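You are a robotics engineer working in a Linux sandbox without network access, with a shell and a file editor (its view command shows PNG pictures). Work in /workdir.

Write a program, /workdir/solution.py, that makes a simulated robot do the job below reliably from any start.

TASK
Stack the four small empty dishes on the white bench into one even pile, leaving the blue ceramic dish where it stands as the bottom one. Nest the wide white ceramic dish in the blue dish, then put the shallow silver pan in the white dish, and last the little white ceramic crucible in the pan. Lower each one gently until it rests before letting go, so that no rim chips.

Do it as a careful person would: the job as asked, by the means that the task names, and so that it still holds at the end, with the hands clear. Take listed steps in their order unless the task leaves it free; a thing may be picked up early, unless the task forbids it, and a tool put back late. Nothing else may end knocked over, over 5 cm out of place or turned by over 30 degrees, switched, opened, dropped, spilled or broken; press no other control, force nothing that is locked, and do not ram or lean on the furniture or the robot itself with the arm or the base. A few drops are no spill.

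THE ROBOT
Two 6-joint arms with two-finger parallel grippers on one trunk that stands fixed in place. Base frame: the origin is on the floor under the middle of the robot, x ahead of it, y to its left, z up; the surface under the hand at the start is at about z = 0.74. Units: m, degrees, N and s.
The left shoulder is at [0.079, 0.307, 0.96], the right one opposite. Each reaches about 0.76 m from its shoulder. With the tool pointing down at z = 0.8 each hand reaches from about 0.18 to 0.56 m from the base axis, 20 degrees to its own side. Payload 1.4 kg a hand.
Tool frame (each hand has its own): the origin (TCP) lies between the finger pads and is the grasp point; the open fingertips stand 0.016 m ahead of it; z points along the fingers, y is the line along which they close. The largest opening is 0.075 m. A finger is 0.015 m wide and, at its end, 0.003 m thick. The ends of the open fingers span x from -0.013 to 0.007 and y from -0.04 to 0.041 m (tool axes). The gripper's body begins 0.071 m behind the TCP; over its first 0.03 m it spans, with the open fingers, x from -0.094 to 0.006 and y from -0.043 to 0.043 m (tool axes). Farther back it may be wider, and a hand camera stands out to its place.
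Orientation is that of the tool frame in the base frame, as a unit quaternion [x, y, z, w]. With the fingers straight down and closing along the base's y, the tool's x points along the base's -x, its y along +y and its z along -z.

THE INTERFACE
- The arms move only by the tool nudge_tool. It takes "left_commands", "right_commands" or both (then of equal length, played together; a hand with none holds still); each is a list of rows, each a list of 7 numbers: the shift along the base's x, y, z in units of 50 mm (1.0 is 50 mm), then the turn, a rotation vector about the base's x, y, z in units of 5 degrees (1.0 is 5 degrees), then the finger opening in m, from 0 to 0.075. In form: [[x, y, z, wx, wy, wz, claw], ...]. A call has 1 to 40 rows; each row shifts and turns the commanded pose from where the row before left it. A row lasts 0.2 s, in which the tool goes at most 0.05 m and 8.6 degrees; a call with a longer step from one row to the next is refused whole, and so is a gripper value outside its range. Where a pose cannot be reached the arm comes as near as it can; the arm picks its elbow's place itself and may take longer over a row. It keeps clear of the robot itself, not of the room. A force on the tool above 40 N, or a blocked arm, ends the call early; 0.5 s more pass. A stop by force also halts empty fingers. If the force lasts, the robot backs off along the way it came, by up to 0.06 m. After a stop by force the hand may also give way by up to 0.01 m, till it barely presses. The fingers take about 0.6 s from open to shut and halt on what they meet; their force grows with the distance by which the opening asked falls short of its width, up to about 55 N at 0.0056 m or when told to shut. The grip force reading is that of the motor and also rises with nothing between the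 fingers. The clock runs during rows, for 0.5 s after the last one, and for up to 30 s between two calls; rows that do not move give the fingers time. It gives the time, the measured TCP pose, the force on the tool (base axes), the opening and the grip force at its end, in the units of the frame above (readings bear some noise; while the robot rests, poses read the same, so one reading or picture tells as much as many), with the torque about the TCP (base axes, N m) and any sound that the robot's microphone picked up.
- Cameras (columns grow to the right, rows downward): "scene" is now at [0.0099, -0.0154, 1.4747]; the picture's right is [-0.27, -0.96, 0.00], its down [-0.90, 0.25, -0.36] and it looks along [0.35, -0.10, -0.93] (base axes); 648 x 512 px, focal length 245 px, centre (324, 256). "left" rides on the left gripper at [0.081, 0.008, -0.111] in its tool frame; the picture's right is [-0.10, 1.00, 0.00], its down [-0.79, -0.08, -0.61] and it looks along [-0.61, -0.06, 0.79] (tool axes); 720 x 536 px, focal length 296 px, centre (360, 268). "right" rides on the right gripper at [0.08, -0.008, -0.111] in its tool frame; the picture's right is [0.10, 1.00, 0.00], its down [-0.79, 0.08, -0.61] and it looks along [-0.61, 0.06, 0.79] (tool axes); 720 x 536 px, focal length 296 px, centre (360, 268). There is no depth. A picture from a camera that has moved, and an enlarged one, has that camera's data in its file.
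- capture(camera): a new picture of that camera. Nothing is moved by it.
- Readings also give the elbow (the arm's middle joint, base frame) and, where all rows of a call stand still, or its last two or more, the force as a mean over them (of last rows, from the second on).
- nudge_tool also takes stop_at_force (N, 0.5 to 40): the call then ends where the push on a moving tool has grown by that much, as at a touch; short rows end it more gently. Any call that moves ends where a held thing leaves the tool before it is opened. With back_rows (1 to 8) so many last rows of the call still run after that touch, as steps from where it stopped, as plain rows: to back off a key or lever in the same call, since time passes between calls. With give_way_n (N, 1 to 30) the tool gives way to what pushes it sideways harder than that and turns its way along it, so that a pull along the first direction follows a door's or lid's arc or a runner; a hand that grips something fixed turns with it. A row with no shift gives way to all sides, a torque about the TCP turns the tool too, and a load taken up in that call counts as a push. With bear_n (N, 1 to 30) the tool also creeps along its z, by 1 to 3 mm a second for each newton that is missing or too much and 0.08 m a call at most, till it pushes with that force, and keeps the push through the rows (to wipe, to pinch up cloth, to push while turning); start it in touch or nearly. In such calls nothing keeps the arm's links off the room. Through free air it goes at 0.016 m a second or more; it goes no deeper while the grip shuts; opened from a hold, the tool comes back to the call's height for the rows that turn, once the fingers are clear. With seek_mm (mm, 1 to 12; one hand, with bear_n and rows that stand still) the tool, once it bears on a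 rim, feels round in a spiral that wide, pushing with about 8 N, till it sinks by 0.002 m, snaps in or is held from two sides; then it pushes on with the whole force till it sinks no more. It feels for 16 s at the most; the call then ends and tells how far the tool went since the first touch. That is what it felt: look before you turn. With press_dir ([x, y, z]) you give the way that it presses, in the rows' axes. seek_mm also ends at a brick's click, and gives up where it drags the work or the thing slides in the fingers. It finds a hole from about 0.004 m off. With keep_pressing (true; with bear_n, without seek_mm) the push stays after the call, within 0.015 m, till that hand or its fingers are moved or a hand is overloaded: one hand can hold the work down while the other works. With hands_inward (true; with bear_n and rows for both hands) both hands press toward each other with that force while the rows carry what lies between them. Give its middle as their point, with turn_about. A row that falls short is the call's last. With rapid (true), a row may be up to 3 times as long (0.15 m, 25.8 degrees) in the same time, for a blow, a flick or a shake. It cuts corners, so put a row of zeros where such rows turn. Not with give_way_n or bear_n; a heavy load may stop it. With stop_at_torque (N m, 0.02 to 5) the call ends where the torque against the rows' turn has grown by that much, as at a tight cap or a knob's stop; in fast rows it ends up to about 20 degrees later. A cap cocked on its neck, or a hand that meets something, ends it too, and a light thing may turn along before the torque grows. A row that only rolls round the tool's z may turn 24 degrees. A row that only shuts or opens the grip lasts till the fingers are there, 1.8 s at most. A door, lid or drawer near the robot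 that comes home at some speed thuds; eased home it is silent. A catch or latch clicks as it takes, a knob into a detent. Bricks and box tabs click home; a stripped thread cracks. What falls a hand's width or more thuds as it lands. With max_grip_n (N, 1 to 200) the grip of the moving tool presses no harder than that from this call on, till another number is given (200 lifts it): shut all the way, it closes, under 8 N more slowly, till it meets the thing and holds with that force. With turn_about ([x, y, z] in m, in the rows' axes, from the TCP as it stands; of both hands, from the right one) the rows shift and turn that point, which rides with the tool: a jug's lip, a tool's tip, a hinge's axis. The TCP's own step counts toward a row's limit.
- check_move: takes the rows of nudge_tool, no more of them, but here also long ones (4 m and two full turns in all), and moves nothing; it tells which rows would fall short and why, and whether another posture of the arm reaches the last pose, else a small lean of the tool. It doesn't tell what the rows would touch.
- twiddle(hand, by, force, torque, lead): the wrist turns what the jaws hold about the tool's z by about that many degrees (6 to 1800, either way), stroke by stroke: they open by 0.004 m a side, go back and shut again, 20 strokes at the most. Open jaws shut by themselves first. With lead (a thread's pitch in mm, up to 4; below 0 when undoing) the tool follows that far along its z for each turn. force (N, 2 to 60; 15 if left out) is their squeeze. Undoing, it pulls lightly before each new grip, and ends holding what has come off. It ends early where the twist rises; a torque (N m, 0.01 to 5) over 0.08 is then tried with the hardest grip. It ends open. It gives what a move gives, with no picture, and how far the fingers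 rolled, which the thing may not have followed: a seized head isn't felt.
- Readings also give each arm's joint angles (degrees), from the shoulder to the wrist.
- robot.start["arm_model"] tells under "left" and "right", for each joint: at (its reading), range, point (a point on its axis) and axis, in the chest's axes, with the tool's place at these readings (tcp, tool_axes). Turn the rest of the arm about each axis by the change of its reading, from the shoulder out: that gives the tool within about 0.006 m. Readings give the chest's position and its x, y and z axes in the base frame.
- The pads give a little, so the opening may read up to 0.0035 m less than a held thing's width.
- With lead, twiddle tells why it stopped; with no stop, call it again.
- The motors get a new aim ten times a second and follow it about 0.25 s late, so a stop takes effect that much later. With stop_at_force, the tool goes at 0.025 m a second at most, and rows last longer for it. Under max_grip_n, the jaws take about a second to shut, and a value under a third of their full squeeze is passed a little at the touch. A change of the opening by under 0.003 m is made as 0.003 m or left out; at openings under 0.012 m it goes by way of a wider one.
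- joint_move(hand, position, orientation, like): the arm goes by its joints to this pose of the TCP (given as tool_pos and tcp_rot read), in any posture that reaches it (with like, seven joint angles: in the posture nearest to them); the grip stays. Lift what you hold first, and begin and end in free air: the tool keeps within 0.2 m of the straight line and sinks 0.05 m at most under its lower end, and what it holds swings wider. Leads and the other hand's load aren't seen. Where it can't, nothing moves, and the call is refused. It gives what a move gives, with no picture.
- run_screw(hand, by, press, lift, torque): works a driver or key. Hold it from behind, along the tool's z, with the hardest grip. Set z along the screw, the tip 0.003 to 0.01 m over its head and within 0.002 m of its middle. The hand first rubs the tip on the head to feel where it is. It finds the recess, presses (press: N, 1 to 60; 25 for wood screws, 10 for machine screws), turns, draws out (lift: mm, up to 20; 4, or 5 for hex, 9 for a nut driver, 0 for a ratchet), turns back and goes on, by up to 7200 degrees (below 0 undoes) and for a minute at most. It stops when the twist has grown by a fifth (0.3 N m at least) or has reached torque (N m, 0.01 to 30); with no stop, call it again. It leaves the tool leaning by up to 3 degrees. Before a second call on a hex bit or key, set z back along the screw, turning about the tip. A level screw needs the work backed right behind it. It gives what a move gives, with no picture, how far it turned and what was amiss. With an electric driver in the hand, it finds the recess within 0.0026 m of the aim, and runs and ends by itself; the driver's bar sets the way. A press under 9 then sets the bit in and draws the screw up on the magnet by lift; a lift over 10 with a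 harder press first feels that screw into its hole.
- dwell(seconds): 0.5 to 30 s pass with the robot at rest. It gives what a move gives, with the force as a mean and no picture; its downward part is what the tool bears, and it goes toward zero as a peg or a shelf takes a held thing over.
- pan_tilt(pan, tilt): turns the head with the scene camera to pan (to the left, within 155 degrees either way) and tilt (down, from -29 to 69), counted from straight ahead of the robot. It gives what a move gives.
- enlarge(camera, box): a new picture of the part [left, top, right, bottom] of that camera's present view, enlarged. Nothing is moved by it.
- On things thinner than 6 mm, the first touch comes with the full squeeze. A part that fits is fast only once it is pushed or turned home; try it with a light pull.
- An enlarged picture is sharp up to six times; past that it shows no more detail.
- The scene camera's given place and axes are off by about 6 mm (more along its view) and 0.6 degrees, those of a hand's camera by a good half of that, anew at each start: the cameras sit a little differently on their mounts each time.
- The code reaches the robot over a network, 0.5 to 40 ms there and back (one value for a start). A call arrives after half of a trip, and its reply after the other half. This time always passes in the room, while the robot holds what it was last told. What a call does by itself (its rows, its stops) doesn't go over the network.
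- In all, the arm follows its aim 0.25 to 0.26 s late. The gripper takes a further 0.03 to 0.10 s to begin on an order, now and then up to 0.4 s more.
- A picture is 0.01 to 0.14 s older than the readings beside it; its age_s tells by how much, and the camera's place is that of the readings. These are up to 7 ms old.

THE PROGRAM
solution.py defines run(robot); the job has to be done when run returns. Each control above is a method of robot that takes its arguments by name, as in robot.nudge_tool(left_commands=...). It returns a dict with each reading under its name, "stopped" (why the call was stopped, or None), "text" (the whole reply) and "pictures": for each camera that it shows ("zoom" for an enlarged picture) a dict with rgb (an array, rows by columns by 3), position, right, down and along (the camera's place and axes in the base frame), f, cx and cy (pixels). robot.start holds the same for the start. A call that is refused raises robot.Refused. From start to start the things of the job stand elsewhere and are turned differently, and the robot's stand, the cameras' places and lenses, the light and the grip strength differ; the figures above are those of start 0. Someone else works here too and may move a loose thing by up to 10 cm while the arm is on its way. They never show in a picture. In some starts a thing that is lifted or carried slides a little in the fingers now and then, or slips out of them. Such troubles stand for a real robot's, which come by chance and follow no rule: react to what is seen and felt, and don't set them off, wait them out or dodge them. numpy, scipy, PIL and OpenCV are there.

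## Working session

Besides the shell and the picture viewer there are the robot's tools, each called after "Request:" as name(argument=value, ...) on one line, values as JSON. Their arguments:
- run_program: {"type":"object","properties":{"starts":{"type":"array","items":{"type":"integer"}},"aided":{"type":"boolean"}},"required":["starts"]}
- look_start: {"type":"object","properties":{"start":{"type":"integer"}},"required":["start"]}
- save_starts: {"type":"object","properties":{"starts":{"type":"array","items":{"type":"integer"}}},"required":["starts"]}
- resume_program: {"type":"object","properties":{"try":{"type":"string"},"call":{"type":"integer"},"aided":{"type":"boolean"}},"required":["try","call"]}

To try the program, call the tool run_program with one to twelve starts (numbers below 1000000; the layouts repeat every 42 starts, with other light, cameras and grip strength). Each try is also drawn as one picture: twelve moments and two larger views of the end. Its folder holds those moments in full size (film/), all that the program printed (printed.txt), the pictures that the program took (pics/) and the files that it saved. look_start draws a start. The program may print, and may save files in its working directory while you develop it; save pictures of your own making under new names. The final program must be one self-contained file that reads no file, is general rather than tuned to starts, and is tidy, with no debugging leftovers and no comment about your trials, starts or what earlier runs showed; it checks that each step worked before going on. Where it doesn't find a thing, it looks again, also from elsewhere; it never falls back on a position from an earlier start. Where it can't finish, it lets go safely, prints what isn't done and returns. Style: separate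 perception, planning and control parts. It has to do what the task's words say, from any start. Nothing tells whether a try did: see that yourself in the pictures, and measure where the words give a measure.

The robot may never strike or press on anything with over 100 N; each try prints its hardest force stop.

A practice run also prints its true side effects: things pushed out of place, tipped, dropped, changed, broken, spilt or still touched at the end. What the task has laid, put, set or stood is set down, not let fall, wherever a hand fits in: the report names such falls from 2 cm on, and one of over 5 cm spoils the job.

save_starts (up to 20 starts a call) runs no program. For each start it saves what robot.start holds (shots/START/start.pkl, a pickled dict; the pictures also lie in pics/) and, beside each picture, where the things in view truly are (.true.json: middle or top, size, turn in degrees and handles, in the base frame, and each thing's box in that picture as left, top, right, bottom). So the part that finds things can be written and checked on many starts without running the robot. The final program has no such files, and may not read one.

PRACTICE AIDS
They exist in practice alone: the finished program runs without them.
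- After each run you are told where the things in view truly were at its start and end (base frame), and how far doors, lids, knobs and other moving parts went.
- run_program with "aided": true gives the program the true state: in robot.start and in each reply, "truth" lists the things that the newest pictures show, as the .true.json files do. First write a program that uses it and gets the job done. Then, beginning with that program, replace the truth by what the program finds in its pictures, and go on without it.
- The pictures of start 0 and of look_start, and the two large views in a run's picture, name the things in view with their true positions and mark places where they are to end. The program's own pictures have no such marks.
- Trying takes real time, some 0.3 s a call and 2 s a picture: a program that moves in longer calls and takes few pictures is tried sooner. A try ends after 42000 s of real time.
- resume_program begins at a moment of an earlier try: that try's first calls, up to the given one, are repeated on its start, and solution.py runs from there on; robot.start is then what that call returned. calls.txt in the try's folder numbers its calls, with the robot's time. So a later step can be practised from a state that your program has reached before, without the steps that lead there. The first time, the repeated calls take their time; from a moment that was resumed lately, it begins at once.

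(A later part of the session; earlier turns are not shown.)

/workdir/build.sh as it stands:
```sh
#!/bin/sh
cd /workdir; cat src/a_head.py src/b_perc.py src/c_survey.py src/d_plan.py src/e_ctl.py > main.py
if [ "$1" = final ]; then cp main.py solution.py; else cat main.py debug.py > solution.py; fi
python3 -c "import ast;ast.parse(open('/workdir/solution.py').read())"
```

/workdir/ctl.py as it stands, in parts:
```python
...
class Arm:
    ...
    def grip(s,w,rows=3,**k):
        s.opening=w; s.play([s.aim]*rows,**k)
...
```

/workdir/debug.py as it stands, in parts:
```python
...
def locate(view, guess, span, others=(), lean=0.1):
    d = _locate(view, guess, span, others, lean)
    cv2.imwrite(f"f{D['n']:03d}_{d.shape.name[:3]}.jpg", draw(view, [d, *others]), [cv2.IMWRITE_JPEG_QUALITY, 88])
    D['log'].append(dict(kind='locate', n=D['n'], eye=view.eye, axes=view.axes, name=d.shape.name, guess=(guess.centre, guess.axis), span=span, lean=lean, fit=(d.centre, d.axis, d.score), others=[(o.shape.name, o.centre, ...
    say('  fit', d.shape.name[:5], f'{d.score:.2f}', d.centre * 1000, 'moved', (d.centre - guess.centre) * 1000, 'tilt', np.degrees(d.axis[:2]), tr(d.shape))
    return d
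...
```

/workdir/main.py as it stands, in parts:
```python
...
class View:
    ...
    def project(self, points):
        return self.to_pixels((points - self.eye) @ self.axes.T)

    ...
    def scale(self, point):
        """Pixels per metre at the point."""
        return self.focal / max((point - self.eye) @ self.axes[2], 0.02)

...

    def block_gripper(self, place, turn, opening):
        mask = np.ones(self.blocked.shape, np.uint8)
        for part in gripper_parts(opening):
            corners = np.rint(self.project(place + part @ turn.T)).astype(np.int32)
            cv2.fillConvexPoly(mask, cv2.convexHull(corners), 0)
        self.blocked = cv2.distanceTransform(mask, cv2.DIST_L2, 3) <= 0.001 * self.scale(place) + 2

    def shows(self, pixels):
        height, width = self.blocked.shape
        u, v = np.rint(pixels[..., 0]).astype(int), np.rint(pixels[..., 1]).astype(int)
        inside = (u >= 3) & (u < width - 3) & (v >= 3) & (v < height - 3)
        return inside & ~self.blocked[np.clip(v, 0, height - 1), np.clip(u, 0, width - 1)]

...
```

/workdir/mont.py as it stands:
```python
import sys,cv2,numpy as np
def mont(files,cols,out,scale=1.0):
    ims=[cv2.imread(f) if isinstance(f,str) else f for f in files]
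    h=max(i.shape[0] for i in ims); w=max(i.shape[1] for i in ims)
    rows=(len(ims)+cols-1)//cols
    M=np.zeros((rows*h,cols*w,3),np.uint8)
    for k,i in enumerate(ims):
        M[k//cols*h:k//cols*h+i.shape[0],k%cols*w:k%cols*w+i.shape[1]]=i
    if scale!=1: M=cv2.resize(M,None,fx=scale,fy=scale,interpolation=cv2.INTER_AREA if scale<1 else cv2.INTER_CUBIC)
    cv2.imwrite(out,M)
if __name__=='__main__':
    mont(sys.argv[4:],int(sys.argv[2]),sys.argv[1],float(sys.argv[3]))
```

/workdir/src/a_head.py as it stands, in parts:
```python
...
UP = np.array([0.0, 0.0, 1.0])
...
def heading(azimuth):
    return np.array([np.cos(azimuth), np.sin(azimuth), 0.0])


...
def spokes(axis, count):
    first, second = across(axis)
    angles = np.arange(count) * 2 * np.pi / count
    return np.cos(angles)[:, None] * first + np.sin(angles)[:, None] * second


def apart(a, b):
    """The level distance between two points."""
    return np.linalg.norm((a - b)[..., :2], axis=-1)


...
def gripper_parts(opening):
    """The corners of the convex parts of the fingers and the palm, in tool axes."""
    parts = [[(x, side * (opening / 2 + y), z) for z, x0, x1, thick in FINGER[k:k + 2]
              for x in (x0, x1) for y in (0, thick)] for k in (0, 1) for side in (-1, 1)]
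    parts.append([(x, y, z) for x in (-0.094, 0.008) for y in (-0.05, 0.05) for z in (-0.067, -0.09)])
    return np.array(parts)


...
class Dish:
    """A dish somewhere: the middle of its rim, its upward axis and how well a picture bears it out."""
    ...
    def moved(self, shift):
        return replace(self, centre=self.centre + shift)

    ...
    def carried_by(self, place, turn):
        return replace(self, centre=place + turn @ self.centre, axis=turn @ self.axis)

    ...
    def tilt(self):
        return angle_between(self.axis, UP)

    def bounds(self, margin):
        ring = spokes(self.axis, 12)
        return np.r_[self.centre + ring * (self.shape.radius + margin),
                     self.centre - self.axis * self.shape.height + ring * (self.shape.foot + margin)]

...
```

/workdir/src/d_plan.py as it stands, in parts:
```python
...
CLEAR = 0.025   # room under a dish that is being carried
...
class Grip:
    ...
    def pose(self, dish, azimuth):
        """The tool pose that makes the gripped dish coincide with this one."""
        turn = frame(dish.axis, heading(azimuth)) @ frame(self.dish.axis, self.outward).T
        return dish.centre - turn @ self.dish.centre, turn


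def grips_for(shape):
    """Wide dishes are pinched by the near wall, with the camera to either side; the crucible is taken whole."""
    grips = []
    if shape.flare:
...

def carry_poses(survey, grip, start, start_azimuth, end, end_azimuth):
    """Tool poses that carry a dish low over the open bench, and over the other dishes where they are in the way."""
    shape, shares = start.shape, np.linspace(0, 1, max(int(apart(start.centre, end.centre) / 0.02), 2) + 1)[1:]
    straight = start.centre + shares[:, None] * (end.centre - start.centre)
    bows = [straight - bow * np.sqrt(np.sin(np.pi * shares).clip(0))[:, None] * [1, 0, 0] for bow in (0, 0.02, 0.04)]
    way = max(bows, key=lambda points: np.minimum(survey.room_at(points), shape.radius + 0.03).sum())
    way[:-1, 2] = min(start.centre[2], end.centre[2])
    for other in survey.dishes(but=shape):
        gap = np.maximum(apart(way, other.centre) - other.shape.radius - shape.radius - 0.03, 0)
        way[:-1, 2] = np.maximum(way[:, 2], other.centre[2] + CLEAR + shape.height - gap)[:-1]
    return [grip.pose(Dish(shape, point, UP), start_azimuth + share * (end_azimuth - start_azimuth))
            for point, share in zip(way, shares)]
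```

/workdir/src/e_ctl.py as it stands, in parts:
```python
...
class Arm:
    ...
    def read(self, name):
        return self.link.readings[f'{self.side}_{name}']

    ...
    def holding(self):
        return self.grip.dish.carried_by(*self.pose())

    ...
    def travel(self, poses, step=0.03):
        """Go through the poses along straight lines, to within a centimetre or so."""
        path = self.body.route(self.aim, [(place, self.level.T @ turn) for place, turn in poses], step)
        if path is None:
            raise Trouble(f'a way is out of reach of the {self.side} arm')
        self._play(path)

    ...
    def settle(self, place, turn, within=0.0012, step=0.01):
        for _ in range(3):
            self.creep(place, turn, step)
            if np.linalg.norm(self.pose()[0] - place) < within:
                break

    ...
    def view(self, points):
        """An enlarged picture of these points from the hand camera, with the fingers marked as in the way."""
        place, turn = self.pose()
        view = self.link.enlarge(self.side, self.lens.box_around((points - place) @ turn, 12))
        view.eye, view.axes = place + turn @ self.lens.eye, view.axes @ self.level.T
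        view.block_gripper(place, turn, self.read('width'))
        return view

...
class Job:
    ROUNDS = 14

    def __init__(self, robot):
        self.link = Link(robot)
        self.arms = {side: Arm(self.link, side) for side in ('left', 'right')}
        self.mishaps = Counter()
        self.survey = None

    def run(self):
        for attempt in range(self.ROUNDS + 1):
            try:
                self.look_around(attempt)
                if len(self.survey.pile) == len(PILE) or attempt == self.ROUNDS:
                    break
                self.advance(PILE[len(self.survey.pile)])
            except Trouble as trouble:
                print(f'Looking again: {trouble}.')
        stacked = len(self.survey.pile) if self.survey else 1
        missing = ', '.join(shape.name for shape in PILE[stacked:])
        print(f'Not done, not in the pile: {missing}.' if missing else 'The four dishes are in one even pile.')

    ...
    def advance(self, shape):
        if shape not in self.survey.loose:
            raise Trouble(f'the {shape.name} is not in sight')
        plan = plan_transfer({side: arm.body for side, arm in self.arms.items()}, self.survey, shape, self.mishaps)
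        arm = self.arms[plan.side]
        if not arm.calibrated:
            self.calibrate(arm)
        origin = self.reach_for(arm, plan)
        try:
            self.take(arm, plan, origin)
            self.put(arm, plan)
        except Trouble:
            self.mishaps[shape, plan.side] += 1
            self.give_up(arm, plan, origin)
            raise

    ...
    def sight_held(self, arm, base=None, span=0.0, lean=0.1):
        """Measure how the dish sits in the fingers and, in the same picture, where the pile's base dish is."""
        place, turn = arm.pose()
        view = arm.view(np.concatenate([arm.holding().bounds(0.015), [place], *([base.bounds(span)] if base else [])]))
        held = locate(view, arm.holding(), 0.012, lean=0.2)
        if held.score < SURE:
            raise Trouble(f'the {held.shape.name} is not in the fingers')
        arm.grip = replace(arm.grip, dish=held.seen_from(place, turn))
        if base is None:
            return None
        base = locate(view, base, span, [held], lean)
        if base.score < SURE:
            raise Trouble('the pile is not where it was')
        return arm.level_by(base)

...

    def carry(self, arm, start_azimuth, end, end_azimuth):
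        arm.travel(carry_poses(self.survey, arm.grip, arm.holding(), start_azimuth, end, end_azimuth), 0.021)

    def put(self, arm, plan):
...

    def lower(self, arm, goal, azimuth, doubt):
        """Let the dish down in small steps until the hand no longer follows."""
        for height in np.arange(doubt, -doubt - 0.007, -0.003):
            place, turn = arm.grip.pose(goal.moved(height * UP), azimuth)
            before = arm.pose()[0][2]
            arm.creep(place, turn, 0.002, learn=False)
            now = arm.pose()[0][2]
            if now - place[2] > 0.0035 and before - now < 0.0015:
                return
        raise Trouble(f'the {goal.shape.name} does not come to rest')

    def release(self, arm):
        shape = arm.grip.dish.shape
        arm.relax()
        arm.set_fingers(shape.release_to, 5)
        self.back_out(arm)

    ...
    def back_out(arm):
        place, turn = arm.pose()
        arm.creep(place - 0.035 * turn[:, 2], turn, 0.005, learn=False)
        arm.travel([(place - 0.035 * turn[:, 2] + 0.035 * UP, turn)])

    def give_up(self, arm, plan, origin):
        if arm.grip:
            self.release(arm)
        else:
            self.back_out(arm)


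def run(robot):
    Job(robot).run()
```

Request:
run_program(starts=[21], aided=true)

```text
start 21: the program ran to its end; ended at 86 s after 98 calls; force stops 0; side effects: none; picture: runs/009_start21/film.png
truly, at the start (base frame, m): etching dish middle [0.494, 0.019, 0.755], turned 123.0 degrees; rinsing dish middle [0.469, -0.165, 0.76], turned -33.0 degrees; weighing pan middle [0.472, -0.324, 0.748], turned 133.0 degrees; crucible middle [0.473, 0.18, 0.76], turned -20.0 degrees; lower grip lever middle [0.592, -0.281, 0.872], turned to 0.0 degrees (shut 0.0, open 55.0); sanding disc middle [0.635, 0.395, 0.965], turned to 0.0 degrees (shut 0.0, open 360.0); upper left grip jaw middle [0.638, -0.364, 0.995], slid to 0.0 (shut 0.0, open 0.003); upper right grip jaw middle [0.638, -0.395, 0.995], slid to 0.0 (shut 0.0, open 0.003); upper grip lever middle [0.592, -0.478, 0.922], turned to 0.0 degrees (shut 0.0, open 55.0); crosshead middle [0.642, -0.385, 1.219], slid to -0.0 (shut 0.0, open 0.28); belt tension lever middle [0.692, 0.205, 0.944], turned to -0.0 degrees (shut 0.0, open 40.0)
truly, at the end (base frame, m): etching dish middle [0.382, -0.177, 0.78], turned 131.0 degrees; rinsing dish middle [0.469, -0.165, 0.76], turned -33.0 degrees; weighing pan middle [0.472, -0.324, 0.748], turned 133.0 degrees; crucible middle [0.473, 0.18, 0.76], turned -20.0 degrees; upper grip lever middle [0.592, -0.478, 0.922], turned to 0.0 degrees (shut 0.0, open 55.0); sanding disc middle [0.635, 0.395, 0.965], turned to 0.0 degrees (shut 0.0, open 360.0); upper right grip jaw middle [0.638, -0.395, 0.995], slid to 0.0 (shut 0.0, open 0.003); lower grip lever middle [0.592, -0.281, 0.872], turned to 0.0 degrees (shut 0.0, open 55.0);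 upper left grip jaw middle [0.638, -0.364, 0.995], slid to 0.0 (shut 0.0, open 0.003)
truly, parts that move: lower grip lever turns from 0 (shut) to 55 (open) degrees: 0 at the start, 0 to 0 on the way, 0 at the end; sanding disc turns from 0 (shut) to 360 (open) degrees: 0 at the start, 0 to 0 on the way, 0 at the end; upper left grip jaw slides from 0 (shut) to 3 (open) mm: 0 at the start, 0 to 0 on the way, 0 at the end; upper right grip jaw slides from 0 (shut) to 3 (open) mm: 0 at the start, 0 to 0 on the way, 0 at the end; upper grip lever turns from 0 (shut) to 55 (open) degrees: 0 at the start, 0 to 0 on the way, 0 at the end; crosshead slides from 0 (shut) to 280 (open) mm: -0 at the start, -0 to -0 on the way, -0 at the end; belt tension lever turns from 0 (shut) to 40 (open) degrees: -0 at the start, -0 to -0 on the way, -0 at the end; lower right grip jaw slides from 0 (shut) to 3 (open) mm: 0 at the start, 0 to 0 on the way, 0 at the end
 27 Looking again: the pile is not where it was.
 33 Looking again: the white dish is not in sight.
 38 Looking again: the white dish is not in sight.
 43 Looking again: the white dish is not in sight.
 48 Looking again: the white dish is not in sight.
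 53 Looking again: the white dish is not in sight.
 58 Looking again: the white dish is not in sight.
 63 Looking again: the white dish is not in sight.
 68 Looking again: the white dish is not in sight.
 73 Looking again: the white dish is not in sight.
 78 Looking again: the white dish is not in sight.
 83 Looking again: the white dish is not in sight.
 88 Looking again: the white dish is not in sight.
 93 Looking again: the white dish is not in sight.
 98 Not done, not in the pile: white dish, pan, crucible.
```

```bash
cd /workdir/runs/009_start21; head -48 log.txt | cut -c1-200; ls *.jpg | head -20; cd ../..; python3 mont.py v/m.png 3 0.6 $(ls runs/009_start21/f0[12]*.jpg | tail -5) runs/009_start21/pics/03?_zoom.png
```

```text
  7   fit white 0.58 [ 466.9 -176.2  776.6] moved [  1.7  -0.7 -17.4] tilt [ 0.4 -0.2] T[494.  19. 755.] foot 0.74 tilt 0
  7 SURVEY pile 1
  7     blue  0.69 [ 465.2 -175.5  780. ] 0.0 T[ 469. -165.  760.] foot 0.74 tilt 0
  7     white 0.57 [489.7   7.2 770. ] 0.0 T[494.  19. 755.] foot 0.74 tilt 0
  7     pan 0.59 [ 468.8 -334.3  753.5] 0.0 T[ 472. -324.  748.] foot 0.74 tilt 0
  7     cruci 0.66 [468.9 167.2 780. ] 0.0 T[473. 180. 760.] foot 0.74 tilt 0
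  7 PLAN white dish right 1.00 [  0. -15.] [0. 0.] 
  9   fingers (0.06,) 0.06 0.0
 11   fingers (0.02,) 0.0201 0.0
 12 calibrate right [ 428. -464.  740.] True [ 0.  -2.2  1. ]
 14   fit white 0.63 [493.   27.2 770.7] moved [ 3.3 20.   0.7] tilt [ 1.1 -0.9] T[494.  19. 755.] foot 0.74 tilt 0
 15     creep z 803.8 err [1.  1.1 0.2] [ 0.3 -0.2 -0.3] F [-5.0, -6.5, 0.4] w 0.0232
 16   fit white 0.58 [493.5  29.2 772. ] moved [-1.   3.2  0.2] tilt [-0.2 -0.2] T[494.  19. 755.] foot 0.74 tilt 0
 17     creep z 777.6 err [ 0.5 -0.2  1. ] [ 0.1  0.2 -0.2] F [-3.9, -4.7, 2.2] w 0.0232
 18   fit white 0.57 [495.4  26.6 771.7] moved [ 2.1 -2.5 -0. ] tilt [-0.  -0.1] T[494.  19. 755.] foot 0.74 tilt 0
 19   fingers (0.0, 7) 0.0034 59.1
 20     creep z 801.0 err [ 1.  -0.1 -1.6] [-0.1  0.2  0.3] F [-0.4, -1.5, -4.6] w 0.0034
 21   fit white 0.51 [492.9  35.2 795.1] moved [-3.6  8.4  0.3] tilt [0.7 1.5] T[492.  28. 777.] foot 0.759 tilt 2
 21   held [ -4.3 -54.6  20.2] [ -1.4 -15.2] level [-1.2 -0.9  0. ] 
 23   fit white 0.58 [ 417.7 -176.1  832.4] moved [ 0.3 -0.  -0.6] tilt [0.  0.3] T[ 416. -182.  817.] foot 0.801 tilt 0
 23   fit blue  0.19 [ 476.3 -161.3  784.6] moved [11.2 14.2  4.6] tilt [-0.2 -0. ] T[ 469. -165.  760.] foot 0.74 tilt 0
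 25   fingers (0.009, 5) 0.0087 0.1
 26     creep z 870.1 err [-2.7 -0.5 -0.3] [0.1 0.1 0.1] F [0.6, -0.3, -2.0] w 0.0087
 27 Looking again: the pile is not where it was.
 33   fit white 0.31 [ 470.1 -178.   772.8] moved [  3.6  -2.3 -21.2] tilt [-1.3 -1.3] T[ 382. -177.  780.] foot 0.724 tilt 31
 33 SURVEY pile 1
 33     blue  0.50 [ 466.6 -175.6  780. ] 0.0 T[ 469. -165.  760.] foot 0.74 tilt 0
 33     pan 0.58 [ 470.1 -334.4  753.5] 0.0 T[ 472. -324.  748.] foot 0.74 tilt 0
 33     cruci 0.64 [470.2 167.3 780. ] 0.0 T[473. 180. 760.] foot 0.74 tilt 0
 33 Looking again: the white dish is not in sight.
 38   fit white 0.00 [ 463.9 -175.8  794. ] moved [0. 0. 0.] tilt [0. 0.] T[ 382. -177.  780.] foot 0.724 tilt 31
 38 SURVEY pile 1
 38     blue  0.50 [ 463.9 -175.8  780. ] 0.0 T[ 469. -165.  760.] foot 0.74 tilt 0
 38     pan 0.58 [ 467.5 -334.3  753.5] 0.0 T[ 472. -324.  748.] foot 0.74 tilt 0
 38     cruci 0.63 [467.6 167.  780. ] 0.0 T[473. 180. 760.] foot 0.74 tilt 0
 38 Looking again: the white dish is not in sight.
 43   fit white 0.38 [ 468.1 -177.3  774.5] moved [  2.7  -1.6 -19.5] tilt [-0.8 -0.6] T[ 382. -177.  780.] foot 0.724 tilt 31
 43 SURVEY pile 1
 43     blue  0.50 [ 465.4 -175.7  780. ] 0.0 T[ 469. -165.  760.] foot 0.74 tilt 0
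 43     pan 0.54 [ 468.7 -334.3  753.5] 0.0 T[ 472. -324.  748.] foot 0.74 tilt 0
 43     cruci 0.64 [468.9 167.  780. ] 0.0 T[473. 180. 760.] foot 0.74 tilt 0
 43 Looking again: the white dish is not in sight.
 48   fit white 0.31 [ 469.3 -177.6  774. ] moved [  2.8  -2.  -20. ] tilt [-1.3 -1.5] T[ 382. -177.  780.] foot 0.724 tilt 31
 48 SURVEY pile 1
 48     blue  0.50 [ 466.5 -175.6  780. ] 0.0 T[ 469. -165.  760.] foot 0.74 tilt 0
 48     pan 0.58 [ 470.1 -334.2  753.5] 0.0 T[ 472. -324.  748.] foot 0.74 tilt 0
 48     cruci 0.64 [470.2 167.3 780. ] 0.0 T[473. 180. 760.] foot 0.74 tilt 0
 48 Looking again: the white dish is not in sight.
f007_whi.jpg
f014_whi.jpg
f016_whi.jpg
f018_whi.jpg
f021_whi.jpg
f023_blu.jpg
f023_whi.jpg
f033_whi.jpg
f038_whi.jpg
f043_whi.jpg
f048_whi.jpg
f053_whi.jpg
f058_whi.jpg
f063_whi.jpg
f068_whi.jpg
f073_whi.jpg
f078_whi.jpg
f083_whi.jpg
f088_whi.jpg
f093_whi.jpg
```

View /workdir/v/m.png

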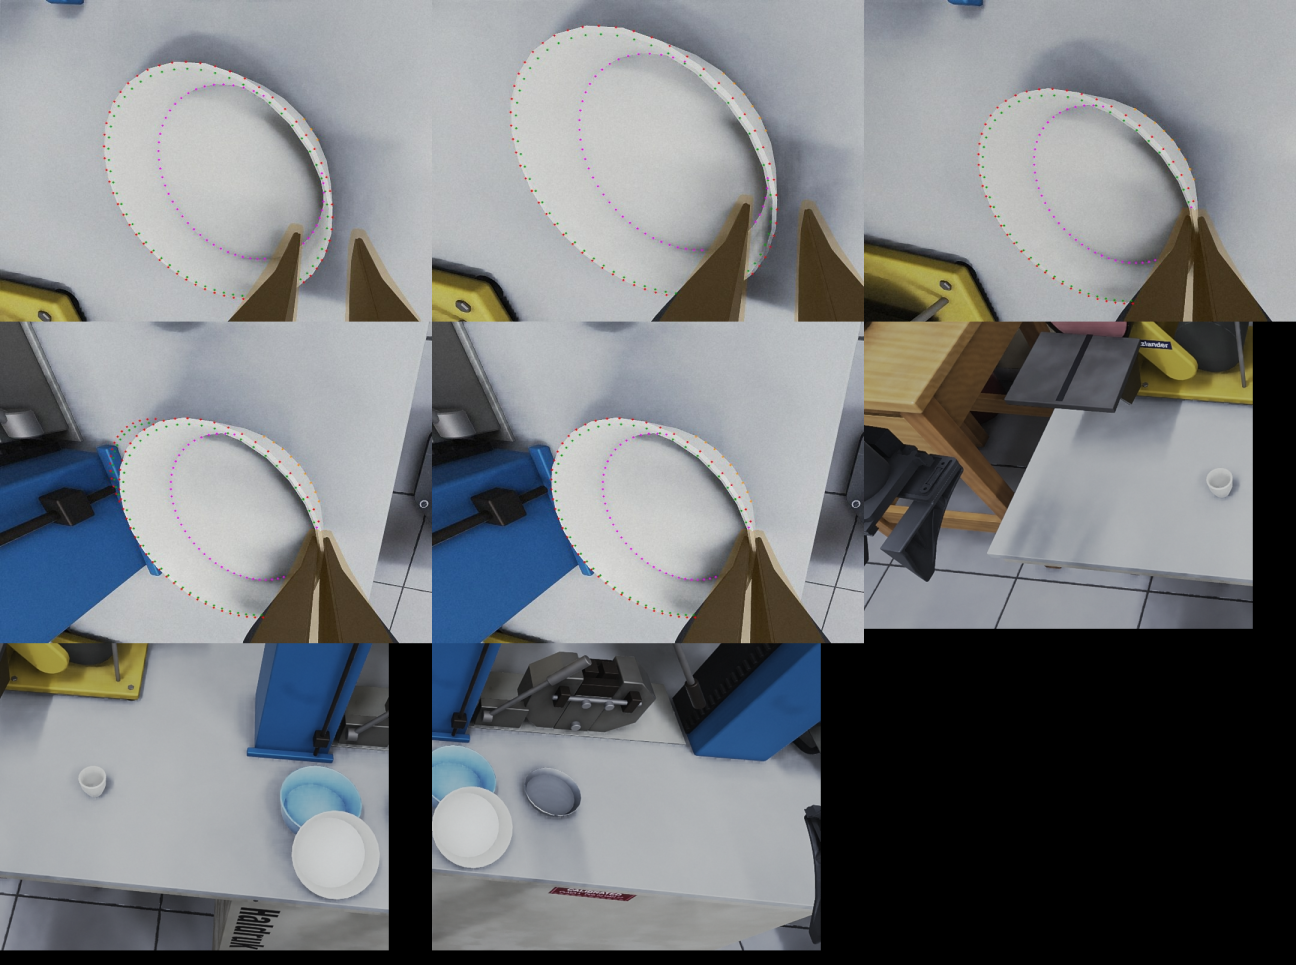

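```bash
cd /workdir; python3 - <<'E'
def sub(p,a,b,n=1):
    s=open(p).read(); assert a in s,(p,a); open(p,'w').write(s.replace(a,b,n))
def between(p,a,b,new):
    s=open(p).read(); i=s.index(a); j=s.index(b,i); open(p,'w').write(s[:i]+new+s[j:])
open('ed.py','w').write('''def sub(p,a,b,n=1):
    s=open(p).read(); assert a in s,(p,a); open(p,'w').write(s.replace(a,b,n))
def between(p,a,b,new):
    s=open(p).read(); i=s.index(a); j=s.index(b,i); open(p,'w').write(s[:i]+new+s[j:])
A,B,C,P,E=['/workdir/src/%s.py'%f for f in('a_head','b_perc','c_survey','d_plan','e_ctl')]
''')
A,B,C,P,E=['/workdir/src/%s.py'%f for f in('a_head','b_perc','c_survey','d_plan','e_ctl')]
between(B,"    def block_gripper","    def shows",'''    def block(self, bodies):
        """Leave out what lies behind these convex bodies, each given by its corners."""
        mask = np.ones(self.blocked.shape, np.uint8)
        for corners in bodies:
            cv2.fillConvexPoly(mask, cv2.convexHull(np.rint(self.project(corners)).astype(np.int32)), 0)
        self.blocked |= cv2.distanceTransform(mask, cv2.DIST_L2, 3) <= 0.001 * self.scale(bodies[0][0]) + 2

''')
sub(A,"ring = spokes(self.axis, 12)","ring = spokes(self.axis, 36)")
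sub(E,"view.block_gripper(place, turn, self.read('width'))","view.block(place + gripper_parts(self.read('width')) @ turn.T)")
sub(E,"        base = locate(view, base, span, [held], lean)\n","        view.block([held.bounds(0)])\n        base = locate(view, base, span, lean=lean)\n")
sub(P,"""        return dish.centre - turn @ self.dish.centre, turn
""","""        return dish.centre - turn @ self.dish.centre, turn

    def azimuth(self, turn):
        x, y, _ = turn @ self.outward
        return np.arctan2(y, x)
""")
sub(P,"def carry_poses(survey, grip, start, start_azimuth, end, end_azimuth):","def carry_poses(survey, grip, place, turn, end, end_azimuth):")
sub(P,"    shape, shares = start.shape,","    start, start_azimuth = grip.dish.carried_by(place, turn), grip.azimuth(turn)\n    shape, shares = start.shape,")
between(E,"    def carry(self","    def lower(",'''    def carry(self, arm, end, azimuth):
        arm.travel(carry_poses(self.survey, arm.grip, *arm.pose(), end, azimuth), 0.021)

    def put_on_bench(self, arm, goal, azimuth):
        self.carry(arm, goal.moved(CLEAR * UP), azimuth)
        arm.settle(*arm.grip.pose(goal.moved(CLEAR * UP), azimuth), 0.003)
        self.lower(arm, goal, azimuth, 0.018)
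        self.release(arm)

    def put_in_pile(self, arm, plan):
        shape, base, azimuth = plan.dish.shape, plan.base, plan.put_from
        depth, aside = plan.goal.centre[2] - base.centre[2], shape.aside * heading(azimuth)

        def over_base(height):
            return Dish(shape, base.centre + height * UP + aside, UP)

        off_camera = -arm.grip.pose(plan.goal, azimuth)[1][:, 0] * [0.025, 0.025, 0] * bool(shape.flare)
        self.carry(arm, over_base(shape.height + CLEAR).moved(off_camera), azimuth)
        base = self.sight_held(arm, base, 0.035)
        arm.settle(*arm.grip.pose(over_base(shape.height + 0.02), azimuth), 0.004)
        for height in (shape.height + 0.008, depth + 0.009):
            for _ in range(4):
                arm.settle(*arm.grip.pose(over_base(height), azimuth), step=0.005)
                base = self.sight_held(arm, base, 0.008, 0.01)
                if apart(arm.holding().centre, base.centre + aside) < 0.002 and arm.holding().tilt() < 0.025:
                    break
        self.lower(arm, over_base(depth), azimuth, 0.006)
        self.sight_held(arm, base, 0.008, 0.01)
        self.release(arm)

''')
sub(E,"""            self.put(arm, plan)
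""","""            if plan.base:
                self.put_in_pile(arm, plan)
            else:
                self.put_on_bench(arm, plan.goal, plan.put_from)
""")
between(E,"    def give_up(","def run(",'''    def give_up(self, arm, plan, origin):
        """Free the hand: what it still holds is set down where it came from."""
        if arm.grip and arm.read('width') > 0.0008:
            place, turn = arm.pose()
            arm.travel([(place + 0.015 * UP, turn)], 0.01)
            self.put_on_bench(arm, origin, plan.take_from)
        else:
            arm.grip = None
            self.back_out(arm)


''')
sub(E,"ROUNDS = 14","ROUNDS = 6")
E
./build.sh
```

```text
(no output)
```

Request:
run_program(starts=[21], aided=true)

```text
start 21: the program ran to its end; ended at 130 s after 117 calls; force stops 0; side effects: none; picture: runs/010_start21/film.png
truly, at the start (base frame, m): etching dish middle [0.494, 0.019, 0.755], turned 123.0 degrees; rinsing dish middle [0.469, -0.165, 0.76], turned -33.0 degrees; weighing pan middle [0.472, -0.324, 0.748], turned 133.0 degrees; crucible middle [0.473, 0.18, 0.76], turned -20.0 degrees; lower grip lever middle [0.592, -0.281, 0.872], turned to 0.0 degrees (shut 0.0, open 55.0); sanding disc middle [0.635, 0.395, 0.965], turned to 0.0 degrees (shut 0.0, open 360.0); upper left grip jaw middle [0.638, -0.364, 0.995], slid to 0.0 (shut 0.0, open 0.003); upper right grip jaw middle [0.638, -0.395, 0.995], slid to 0.0 (shut 0.0, open 0.003); upper grip lever middle [0.592, -0.478, 0.922], turned to 0.0 degrees (shut 0.0, open 55.0); crosshead middle [0.642, -0.385, 1.219], slid to -0.0 (shut 0.0, open 0.28); belt tension lever middle [0.692, 0.205, 0.944], turned to -0.0 degrees (shut 0.0, open 40.0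)
truly, at the end (base frame, m): etching dish middle [0.469, -0.166, 0.781], turned 128.0 degrees; rinsing dish middle [0.469, -0.166, 0.76], turned -33.0 degrees; weighing pan middle [0.472, -0.167, 0.777], turned 153.0 degrees; crucible middle [0.473, 0.18, 0.76], turned -20.0 degrees; upper grip lever middle [0.592, -0.478, 0.922], turned to 0.0 degrees (shut 0.0, open 55.0); sanding disc middle [0.635, 0.395, 0.965], turned to 0.0 degrees (shut 0.0, open 360.0); upper right grip jaw middle [0.638, -0.395, 0.995], slid to 0.0 (shut 0.0, open 0.003); lower grip lever middle [0.592, -0.281, 0.872], turned to 0.0 degrees (shut 0.0, open 55.0); upper left grip jaw middle [0.638, -0.364, 0.995], slid to 0.0 (shut 0.0, open 0.003)
truly, parts that move: lower grip lever turns from 0 (shut) to 55 (open) degrees: 0 at the start, 0 to 0 on the way, 0 at the end; sanding disc turns from 0 (shut) to 360 (open) degrees: 0 at the start, 0 to 0 on the way, 0 at the end; upper left grip jaw slides from 0 (shut) to 3 (open) mm: 0 at the start, 0 to 0 on the way, 0 at the end; upper right grip jaw slides from 0 (shut) to 3 (open) mm: 0 at the start, 0 to 0 on the way, 0 at the end; upper grip lever turns from 0 (shut) to 55 (open) degrees: 0 at the start, 0 to 0 on the way, 0 at the end; crosshead slides from 0 (shut) to 280 (open) mm: -0 at the start, -0 to -0 on the way, -0 at the end; belt tension lever turns from 0 (shut) to 40 (open) degrees: -0 at the start, -0 to -0 on the way, -0 at the end; lower right grip jaw slides from 0 (shut) to 3 (open) mm: 0 at the start, 0 to 0 on the way, 0 at the end
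 56 Looking again: the pan is not where it was.
 62 Looking again: the blue dish is not in sight.
 67 Looking again: the blue dish is not in sight.
112 Looking again: the blue dish is not in sight.
117 Looking again: the blue dish is not in sight.
117 Not done, not in the pile: pan, crucible.
```

```bash
cd /workdir/runs/010_start21; sed -n '19,200p' log.txt | cut -c1-170; ls *.jpg | tr '\n' ' '
```

```text
 22     creep z 778.1 err [0.8 0.3 1.1] [-0.  -0.2 -0.2] F [-2.2, -3.9, -0.6] w 0.0232
 23     creep z 777.1 err [-0.5 -0.1  0.1] [-0.  -0.  -0.1] F [-1.5, -1.1, -1.8] w 0.0232
 24   fit white 0.56 [493.6  28.7 772.3] moved [ 0.4 -0.4  0.1] tilt [-0.  -0.1] T[494.  19. 755.] foot 0.74 tilt 0
 25   fingers (0.0, 7) 0.0042 58.9
 26     creep z 801.5 err [ 1.8  1.7 -0.6] [ 0.3 -0.5 -0.1] F [-1.2, -3.2, -4.5] w 0.0042
 27   fit white 0.51 [492.3  36.2 797.4] moved [-3.1  5.9  0.3] tilt [-0.7  1.4] T[493.  27. 779.] foot 0.761 tilt 2
 27   held [ -3.7 -54.5  19.3] [ -1.6 -14.8] level [-1.3 -0.9  0. ] 
 29   fit white 0.60 [ 467.1 -150.1  832.2] moved [ 0.1 -0.  -0.3] tilt [0.  0.4] T[ 465. -156.  816.] foot 0.8 tilt 1
 29   fit blue  0.69 [ 472.1 -158.9  780.9] moved [ 6.9 16.5  0.9] tilt [-0.8  0.2] T[ 469. -165.  760.] foot 0.74 tilt 0
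 29   held [ -3.7 -54.6  19.6] [ -1.7 -14.7] level [-1.  -0.1  0. ] rel [-4.2  8.6 51.4]
 30     creep z 838.6 err [3.2 2.  3.5] [ 0.2 -0.5 -0.2] F [4.4, 3.7, -2.0] w 0.0042
 31     creep z 836.3 err [1.7 0.3 1.2] [ 0.2 -0.5 -0.2] F [3.0, 2.3, -2.0] w 0.0042
 32     creep z 820.5 err [-1.6 -1.2 -2.6] [-0.2  0.3 -0.1] F [0.1, 0.4, 0.6] w 0.0042
 33     creep z 824.0 err [ 0.2 -0.6  0.9] [ 0.1  0.1 -0. ] F [1.5, 1.8, -4.9] w 0.0042
 34   fit white 0.59 [ 471.8 -159.8  818.7] moved [ 0.2 -0.5 -0.3] tilt [ 0.2 -0.1] T[ 470. -166.  804.] foot 0.788 tilt 0
 34   fit blue  0.65 [ 471.1 -159.1  780.5] moved [-0.2 -0.4  0.4] tilt [-0. -0.] T[ 469. -165.  760.] foot 0.74 tilt 0
 34   held [ -3.1 -54.8  19.9] [ -1.6 -14.9] level [-1.  -0.1  0. ] rel [ 0.7 -0.7 38.3]
 35     creep z 809.6 err [0.  0.5 1. ] [ 0.  -0.1  0. ] F [0.3, 0.5, 0.4] w 0.0042
 36   fit white 0.61 [ 470.7 -158.3  804.4] moved [-0.4  0.2 -0.1] tilt [ 0. -0.] T[ 470. -166.  790.] foot 0.774 tilt 0
 36   fit blue  0.61 [ 469.6 -157.4  779.7] moved [-1.5  1.8 -0.7] tilt [ 0. -0.] T[ 469. -165.  760.] foot 0.74 tilt 0
 36   held [ -3.4 -54.4  19.9] [ -1.6 -15. ] level [-1.  -0.1  0. ] rel [ 1.1 -0.9 24.7]
 37     creep z 804.9 err [-0.4 -0.3  0. ] [-0.1 -0.  -0.1] F [0.7, -0.5, 0.3] w 0.0042
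 38     creep z 802.0 err [ 0.2 -0.1  0.1] [ 0.1 -0.2 -0.2] F [0.3, 0.2, 0.0] w 0.0042
 39     creep z 800.1 err [-0.3  0.1  1.2] [ 0.1 -0.2 -0.2] F [-0.8, -0.9, 1.3] w 0.0042
 40     creep z 800.3 err [ 0.4 -1.7  4.4] [-0.1 -0.2 -0.5] F [-2.9, -0.3, 2.7] w 0.0042
 41   fit white 0.59 [ 470.6 -159.4  795.3] moved [ 0.6  0.2 -0. ] tilt [-0.4 -0.1] T[ 469. -166.  781.] foot 0.765 tilt 1
 41   fit blue  0.51 [ 470.4 -159.5  780. ] moved [ 0.8 -2.1  0.2] tilt [ 0. -0.] T[ 469. -166.  760.] foot 0.74 tilt 0
 41   held [ -3.6 -54.9  20.1] [ -1.5 -14.7] level [-1.  -0.1  0. ] rel [ 0.1  0.1 15.3]
 43   fingers (0.009, 5) 0.008 0.1
 44     creep z 834.3 err [-1.   0.5  0. ] [ 0.2  0.2 -0.1] F [0.2, -0.8, -2.1] w 0.008
 51   fit white 0.56 [ 469.1 -177.2  791.5] moved [ 1.6 -0.7 -2.5] tilt [-1.  -0.2] T[ 469. -166.  781.] foot 0.765 tilt 1
 51   fit pan 0.26 [ 446.6 -179.8  794.7] moved [-21.   -3.3  13.7] tilt [-0.4  0.7] T[ 472. -324.  748.] foot 0.74 tilt 0
 51 SURVEY pile 2
 51     blue  0.00 [ 467.6 -176.5  780. ] 0.0 T[ 469. -166.  760.] foot 0.74 tilt 0
 51     white 0.56 [ 467.6 -176.5  794. ] 0.0 T[ 469. -166.  781.] foot 0.765 tilt 1
 51     pan 0.58 [ 470.1 -334.4  753.5] 0.0 T[ 472. -324.  748.] foot 0.74 tilt 0
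 51     cruci 0.64 [470.2 167.3 780. ] 0.0 T[473. 180. 760.] foot 0.74 tilt 0
 51 PLAN pan right 1.00 [  0. -22.] [0. 0.] 
 53   fit pan 0.67 [ 474.5 -320.   753.9] moved [ 4.4 14.4  0.4] tilt [ 0.1 -0. ] T[ 472. -324.  748.] foot 0.74 tilt 0
 54     creep z 782.2 err [-3.3 -1.3 -2.4] [ 0.1  0.7 -0.5] F [2.7, -1.7, 0.4] w 0.016
 55     creep z 784.7 err [0.1 0.7 0.1] [ 0.2  0.  -0.3] F [0.0, -1.6, -2.8] w 0.016
 56   fit pan 0.14 [ 478.7 -310.2  743. ] moved [  4.1   9.9 -11. ] tilt [0.7 1.3] T[ 405. -279.  748.] foot 0.74 tilt 0
 56 Looking again: the pan is not where it was.
 62 Looking again: the blue dish is not in sight.
 67 Looking again: the blue dish is not in sight.
 72   fit white 0.56 [ 465.5 -175.3  797.4] moved [-2.1  1.2  3.4] tilt [-0.1 -0.1] T[ 469. -166.  781.] foot 0.765 tilt 1
 72   fit pan 0.27 [ 448.1 -181.1  792. ] moved [-19.5  -4.9  11. ] tilt [-1.3  0.4] T[ 405. -279.  748.] foot 0.74 tilt 0
 72 SURVEY pile 2
 72     blue  0.00 [ 467.5 -176.5  780. ] 0.0 T[ 469. -166.  760.] foot 0.74 tilt 0
 72     white 0.56 [ 467.6 -176.2  794. ] 0.0 T[ 469. -166.  781.] foot 0.765 tilt 1
 72     pan 0.61 [ 402.7 -289.2  753.5] 0.0 T[ 405. -279.  748.] foot 0.74 tilt 0
 72     cruci 0.64 [470.2 167.3 780. ] 0.0 T[473. 180. 760.] foot 0.74 tilt 0
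 72 PLAN pan right 0.99 [  0. -22.] [-12.   0.] 
 74   fit pan 0.65 [ 405.3 -272.8  753.5] moved [ 2.6 16.4 -0. ] tilt [0.8 0. ] T[ 405. -279.  748.] foot 0.74 tilt 0
 75     creep z 785.6 err [-0.1  1.   0.8] [0.1 0.  0.2] F [-1.6, -0.6, 3.4] w 0.016
 76   fit pan 0.62 [ 407.  -271.8  753.4] moved [ 0.6  0.9 -0.8] tilt [-0.2 -0.1] T[ 405. -279.  748.] foot 0.74 tilt 0
 77     creep z 758.9 err [ 1.1  1.5 -1.3] [ 0.1 -0.3  0.3] F [-4.6, -0.6, 4.2] w 0.0163
 78     creep z 760.9 err [2.1 0.8 0.7] [ 0.2 -0.3  0.2] F [1.0, 0.0, -0.7] w 0.016
 79     creep z 760.6 err [-1.2 -1.5  0.4] [-0.2  0.4  0.1] F [1.5, 2.2, -1.8] w 0.016
 80   fit pan 0.60 [ 406.5 -273.5  753.9] moved [-0.4 -1.6  0.7] tilt [-0.1 -0.1] T[ 405. -278.  748.] foot 0.74 tilt 0
 81   fingers (0.0, 7) 0.0015 58.9
 82     creep z 786.8 err [1.6 0.7 1.2] [ 0.3 -0.1 -0.1] F [-0.2, -0.1, -2.9] w 0.0015
 83   fit pan 0.59 [ 402.9 -267.   783.6] moved [-5.2  5.9  3.5] tilt [-2.2  3.1] T[ 402. -271.  775.] foot 0.765 tilt 4
 83   held [ -2.6 -37.4  18.3] [ -2.5 -18.9] level [-0.2 -0.6  0. ] 
 85   fit pan 0.60 [ 471.3 -151.5  833.3] moved [ 0.8  1.3 -1.6] tilt [-0.3 -1.9] T[ 470. -159.  826.] foot 0.818 tilt 1
 85   fit white 0.72 [ 470.7 -158.   796.1] moved [ 3.1 18.2  2.1] tilt [-0.9 -1.1] T[ 469. -166.  781.] foot 0.765 tilt 1
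 85   held [ -3.8 -37.6  20.2] [ -0.9 -18.8] level [-1.2  0.3  0. ] rel [ 1.2  7.2 37. ]
 86     creep z 835.5 err [-0.1 -0.9 -0.5] [-0.1  0.7 -0.3] F [0.6, 1.9, 2.1] w 0.0015
 87     creep z 823.4 err [-0.3 -0.3 -0.6] [-0.5  0.3  0.1] F [0.1, -0.7, 1.6] w 0.0015
 88   fit pan 0.62 [ 472.2 -159.7  817.3] moved [-0.5 -0.6  1.1] tilt [0.9 0.9] T[ 472. -166.  810.] foot 0.802 tilt 1
 88   fit white 0.72 [ 469.9 -159.3  795. ] moved [-0.2 -0.5 -0.6] tilt [-0.   0.1] T[ 469. -166.  781.] foot 0.765 tilt 1
 88   held [ -3.2 -37.5  19. ] [ -1.3 -19.3] level [-1.1  0.3  0. ] rel [ 2.3 -0.5 22.3]
 89     creep z 798.3 err [-0.6  0.1  1.8] [ 0.1 -0.   0.1] F [-0.2, 0.5, 2.3] w 0.0015
 90     creep z 796.1 err [ 2.8  1.8 -0.4] [ 0.6 -0.5  0.1] F [-3.4, -1.0, 0.6] w 0.0015
 91     creep z 797.2 err [2.3 0.1 0.7] [ 0.  -0.1  0.1] F [-4.1, -1.8, -0.9] w 0.0015
 92   fit pan 0.60 [ 475.7 -158.6  790.5] moved [ 0.5  0.4 -1.4] tilt [-0.9  0.2] T[ 474. -164.  784.] foot 0.775 tilt 2
 92   fit white 0.66 [ 470.6 -160.4  795.4] moved [ 0.8 -1.2  0.4] tilt [0.1 0.2] T[ 469. -166.  781.] foot 0.765 tilt 1
 92   held [ -3.6 -37.5  20.5] [ -1.5 -18.5] level [-1.   0.2  0. ] rel [ 5.1  1.8 -5. ]
 93     creep z 797.5 err [ 0.3  0.7 -1.4] [ 0.1 -0.2  0.1] F [-0.5, 2.5, -4.4] w 0.0015
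 94     creep z 797.9 err [-0.7 -0.4 -1. ] [-0.   0.3  0. ] F [-0.6, 0.5, -3.2] w 0.0015
 95     creep z 798.3 err [-0.7 -0.6 -0.6] [-0.   0.3  0. ] F [-0.3, 0.6, -2.8] w 0.0015
 96   fit pan 0.63 [ 472.8 -161.   791.1] moved [-0.1  0.   0.4] tilt [0.3 0.1] T[ 471. -166.  784.] foot 0.776 tilt 1
 96   fit white 0.65 [ 470.9 -160.3  795.9] moved [0.3 0.1 0.5] tilt [ 0.  -0.1] T[ 469. -166.  781.] foot 0.765 tilt 1
 96   held [ -3.7 -37.6  20. ] [ -1.6 -18.5] level [-1.   0.2  0. ] rel [ 1.9 -0.8 -4.9]
 97     creep z 794.6 err [-2.  -1.9 -1.3] [-0.1  0.5 -0.1] F [-0.9, 0.2, 2.4] w 0.0015
 98     creep z 793.2 err [-1.9 -1.1  0.3] [ 0.1  0.2 -0.1] F [0.2, -0.3, 1.8] w 0.0015
 99     creep z 792.3 err [1.2 1.3 2.4] [ 0.1  0.1 -0. ] F [-4.5, -2.2, 1.9] w 0.0015
100     creep z 790.5 err [ 1.3 -0.2  3.6] [-0.  -0.5 -0.1] F [1.2, 1.5, 4.2] w 0.0015
101     creep z 790.2 err [ 1.5 -0.1  6.3] [-0.  -0.7 -0.1] F [0.3, 0.8, 6.9] w 0.0015
102   fit pan 0.62 [ 475.5 -160.4  783.4] moved [ 0.   0.1 -0.3] tilt [-0.7  0. ] T[ 475. -166.  778.] foot 0.769 tilt 2
102   fit white 0.65 [ 469.9 -160.4  794.6] moved [-1.  -0.1 -1.4] tilt [ 0. -0.] T[ 469. -166.  781.] foot 0.765 tilt 1
102   held [ -3.7 -37.5  20.3] [ -1.6 -18.5] level [-1.1  0.2  0. ] rel [  5.6   0.  -11.2]
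104   fingers (0.005, 5) 0.0053 0.1
105     creep z 822.9 err [-4.  -4.5 -2.3] [-0.2  0.9 -0.1] F [2.8, 1.3, -2.5] w 0.0053
112 Looking again: the blue dish is not in sight.
117 Looking again: the blue dish is not in sight.
117 Not done, not in the pile: pan, crucible.
f007_whi.jpg f014_whi.jpg f016_whi.jpg f020_whi.jpg f024_whi.jpg f027_whi.jpg f029_blu.jpg f029_whi.jpg f034_blu.jpg f034_whi.jpg f036_blu.jpg f036_whi.jpg f041_blu.jpg f041_whi.jpg f051_pan.jpg f051_whi.jpg f053_pan.jpg f056_pan.jpg f072_pan.jpg f072_whi.jpg f074_pan.jpg f076_pan.jpg f080_pan.jpg f083_pan.jpg f085_pan.jpg f085_whi.jpg f088_pan.jpg f088_whi.jpg f092_pan.jpg f092_whi.jpg f096_pan.jpg f096_whi.jpg f102_pan.jpg f102_whi.jpg 
```

```bash
cd /workdir; R=runs/010_start21; python3 mont.py v/m.png 4 0.5 $R/f029_blu.jpg $R/f056_pan.jpg $R/f080_pan.jpg $R/f083_pan.jpg $R/f085_whi.jpg $R/f102_pan.jpg $R/f051_whi.jpg $(ls $R/pics/*_zoom.png | tail -2 | head -1); ls $R/pics | grep scene.png
```

```text
000_scene.png
004_scene.png
057_scene.png
070_scene.png
075_scene.png
080_scene.png
128_scene.png
133_scene.png
```

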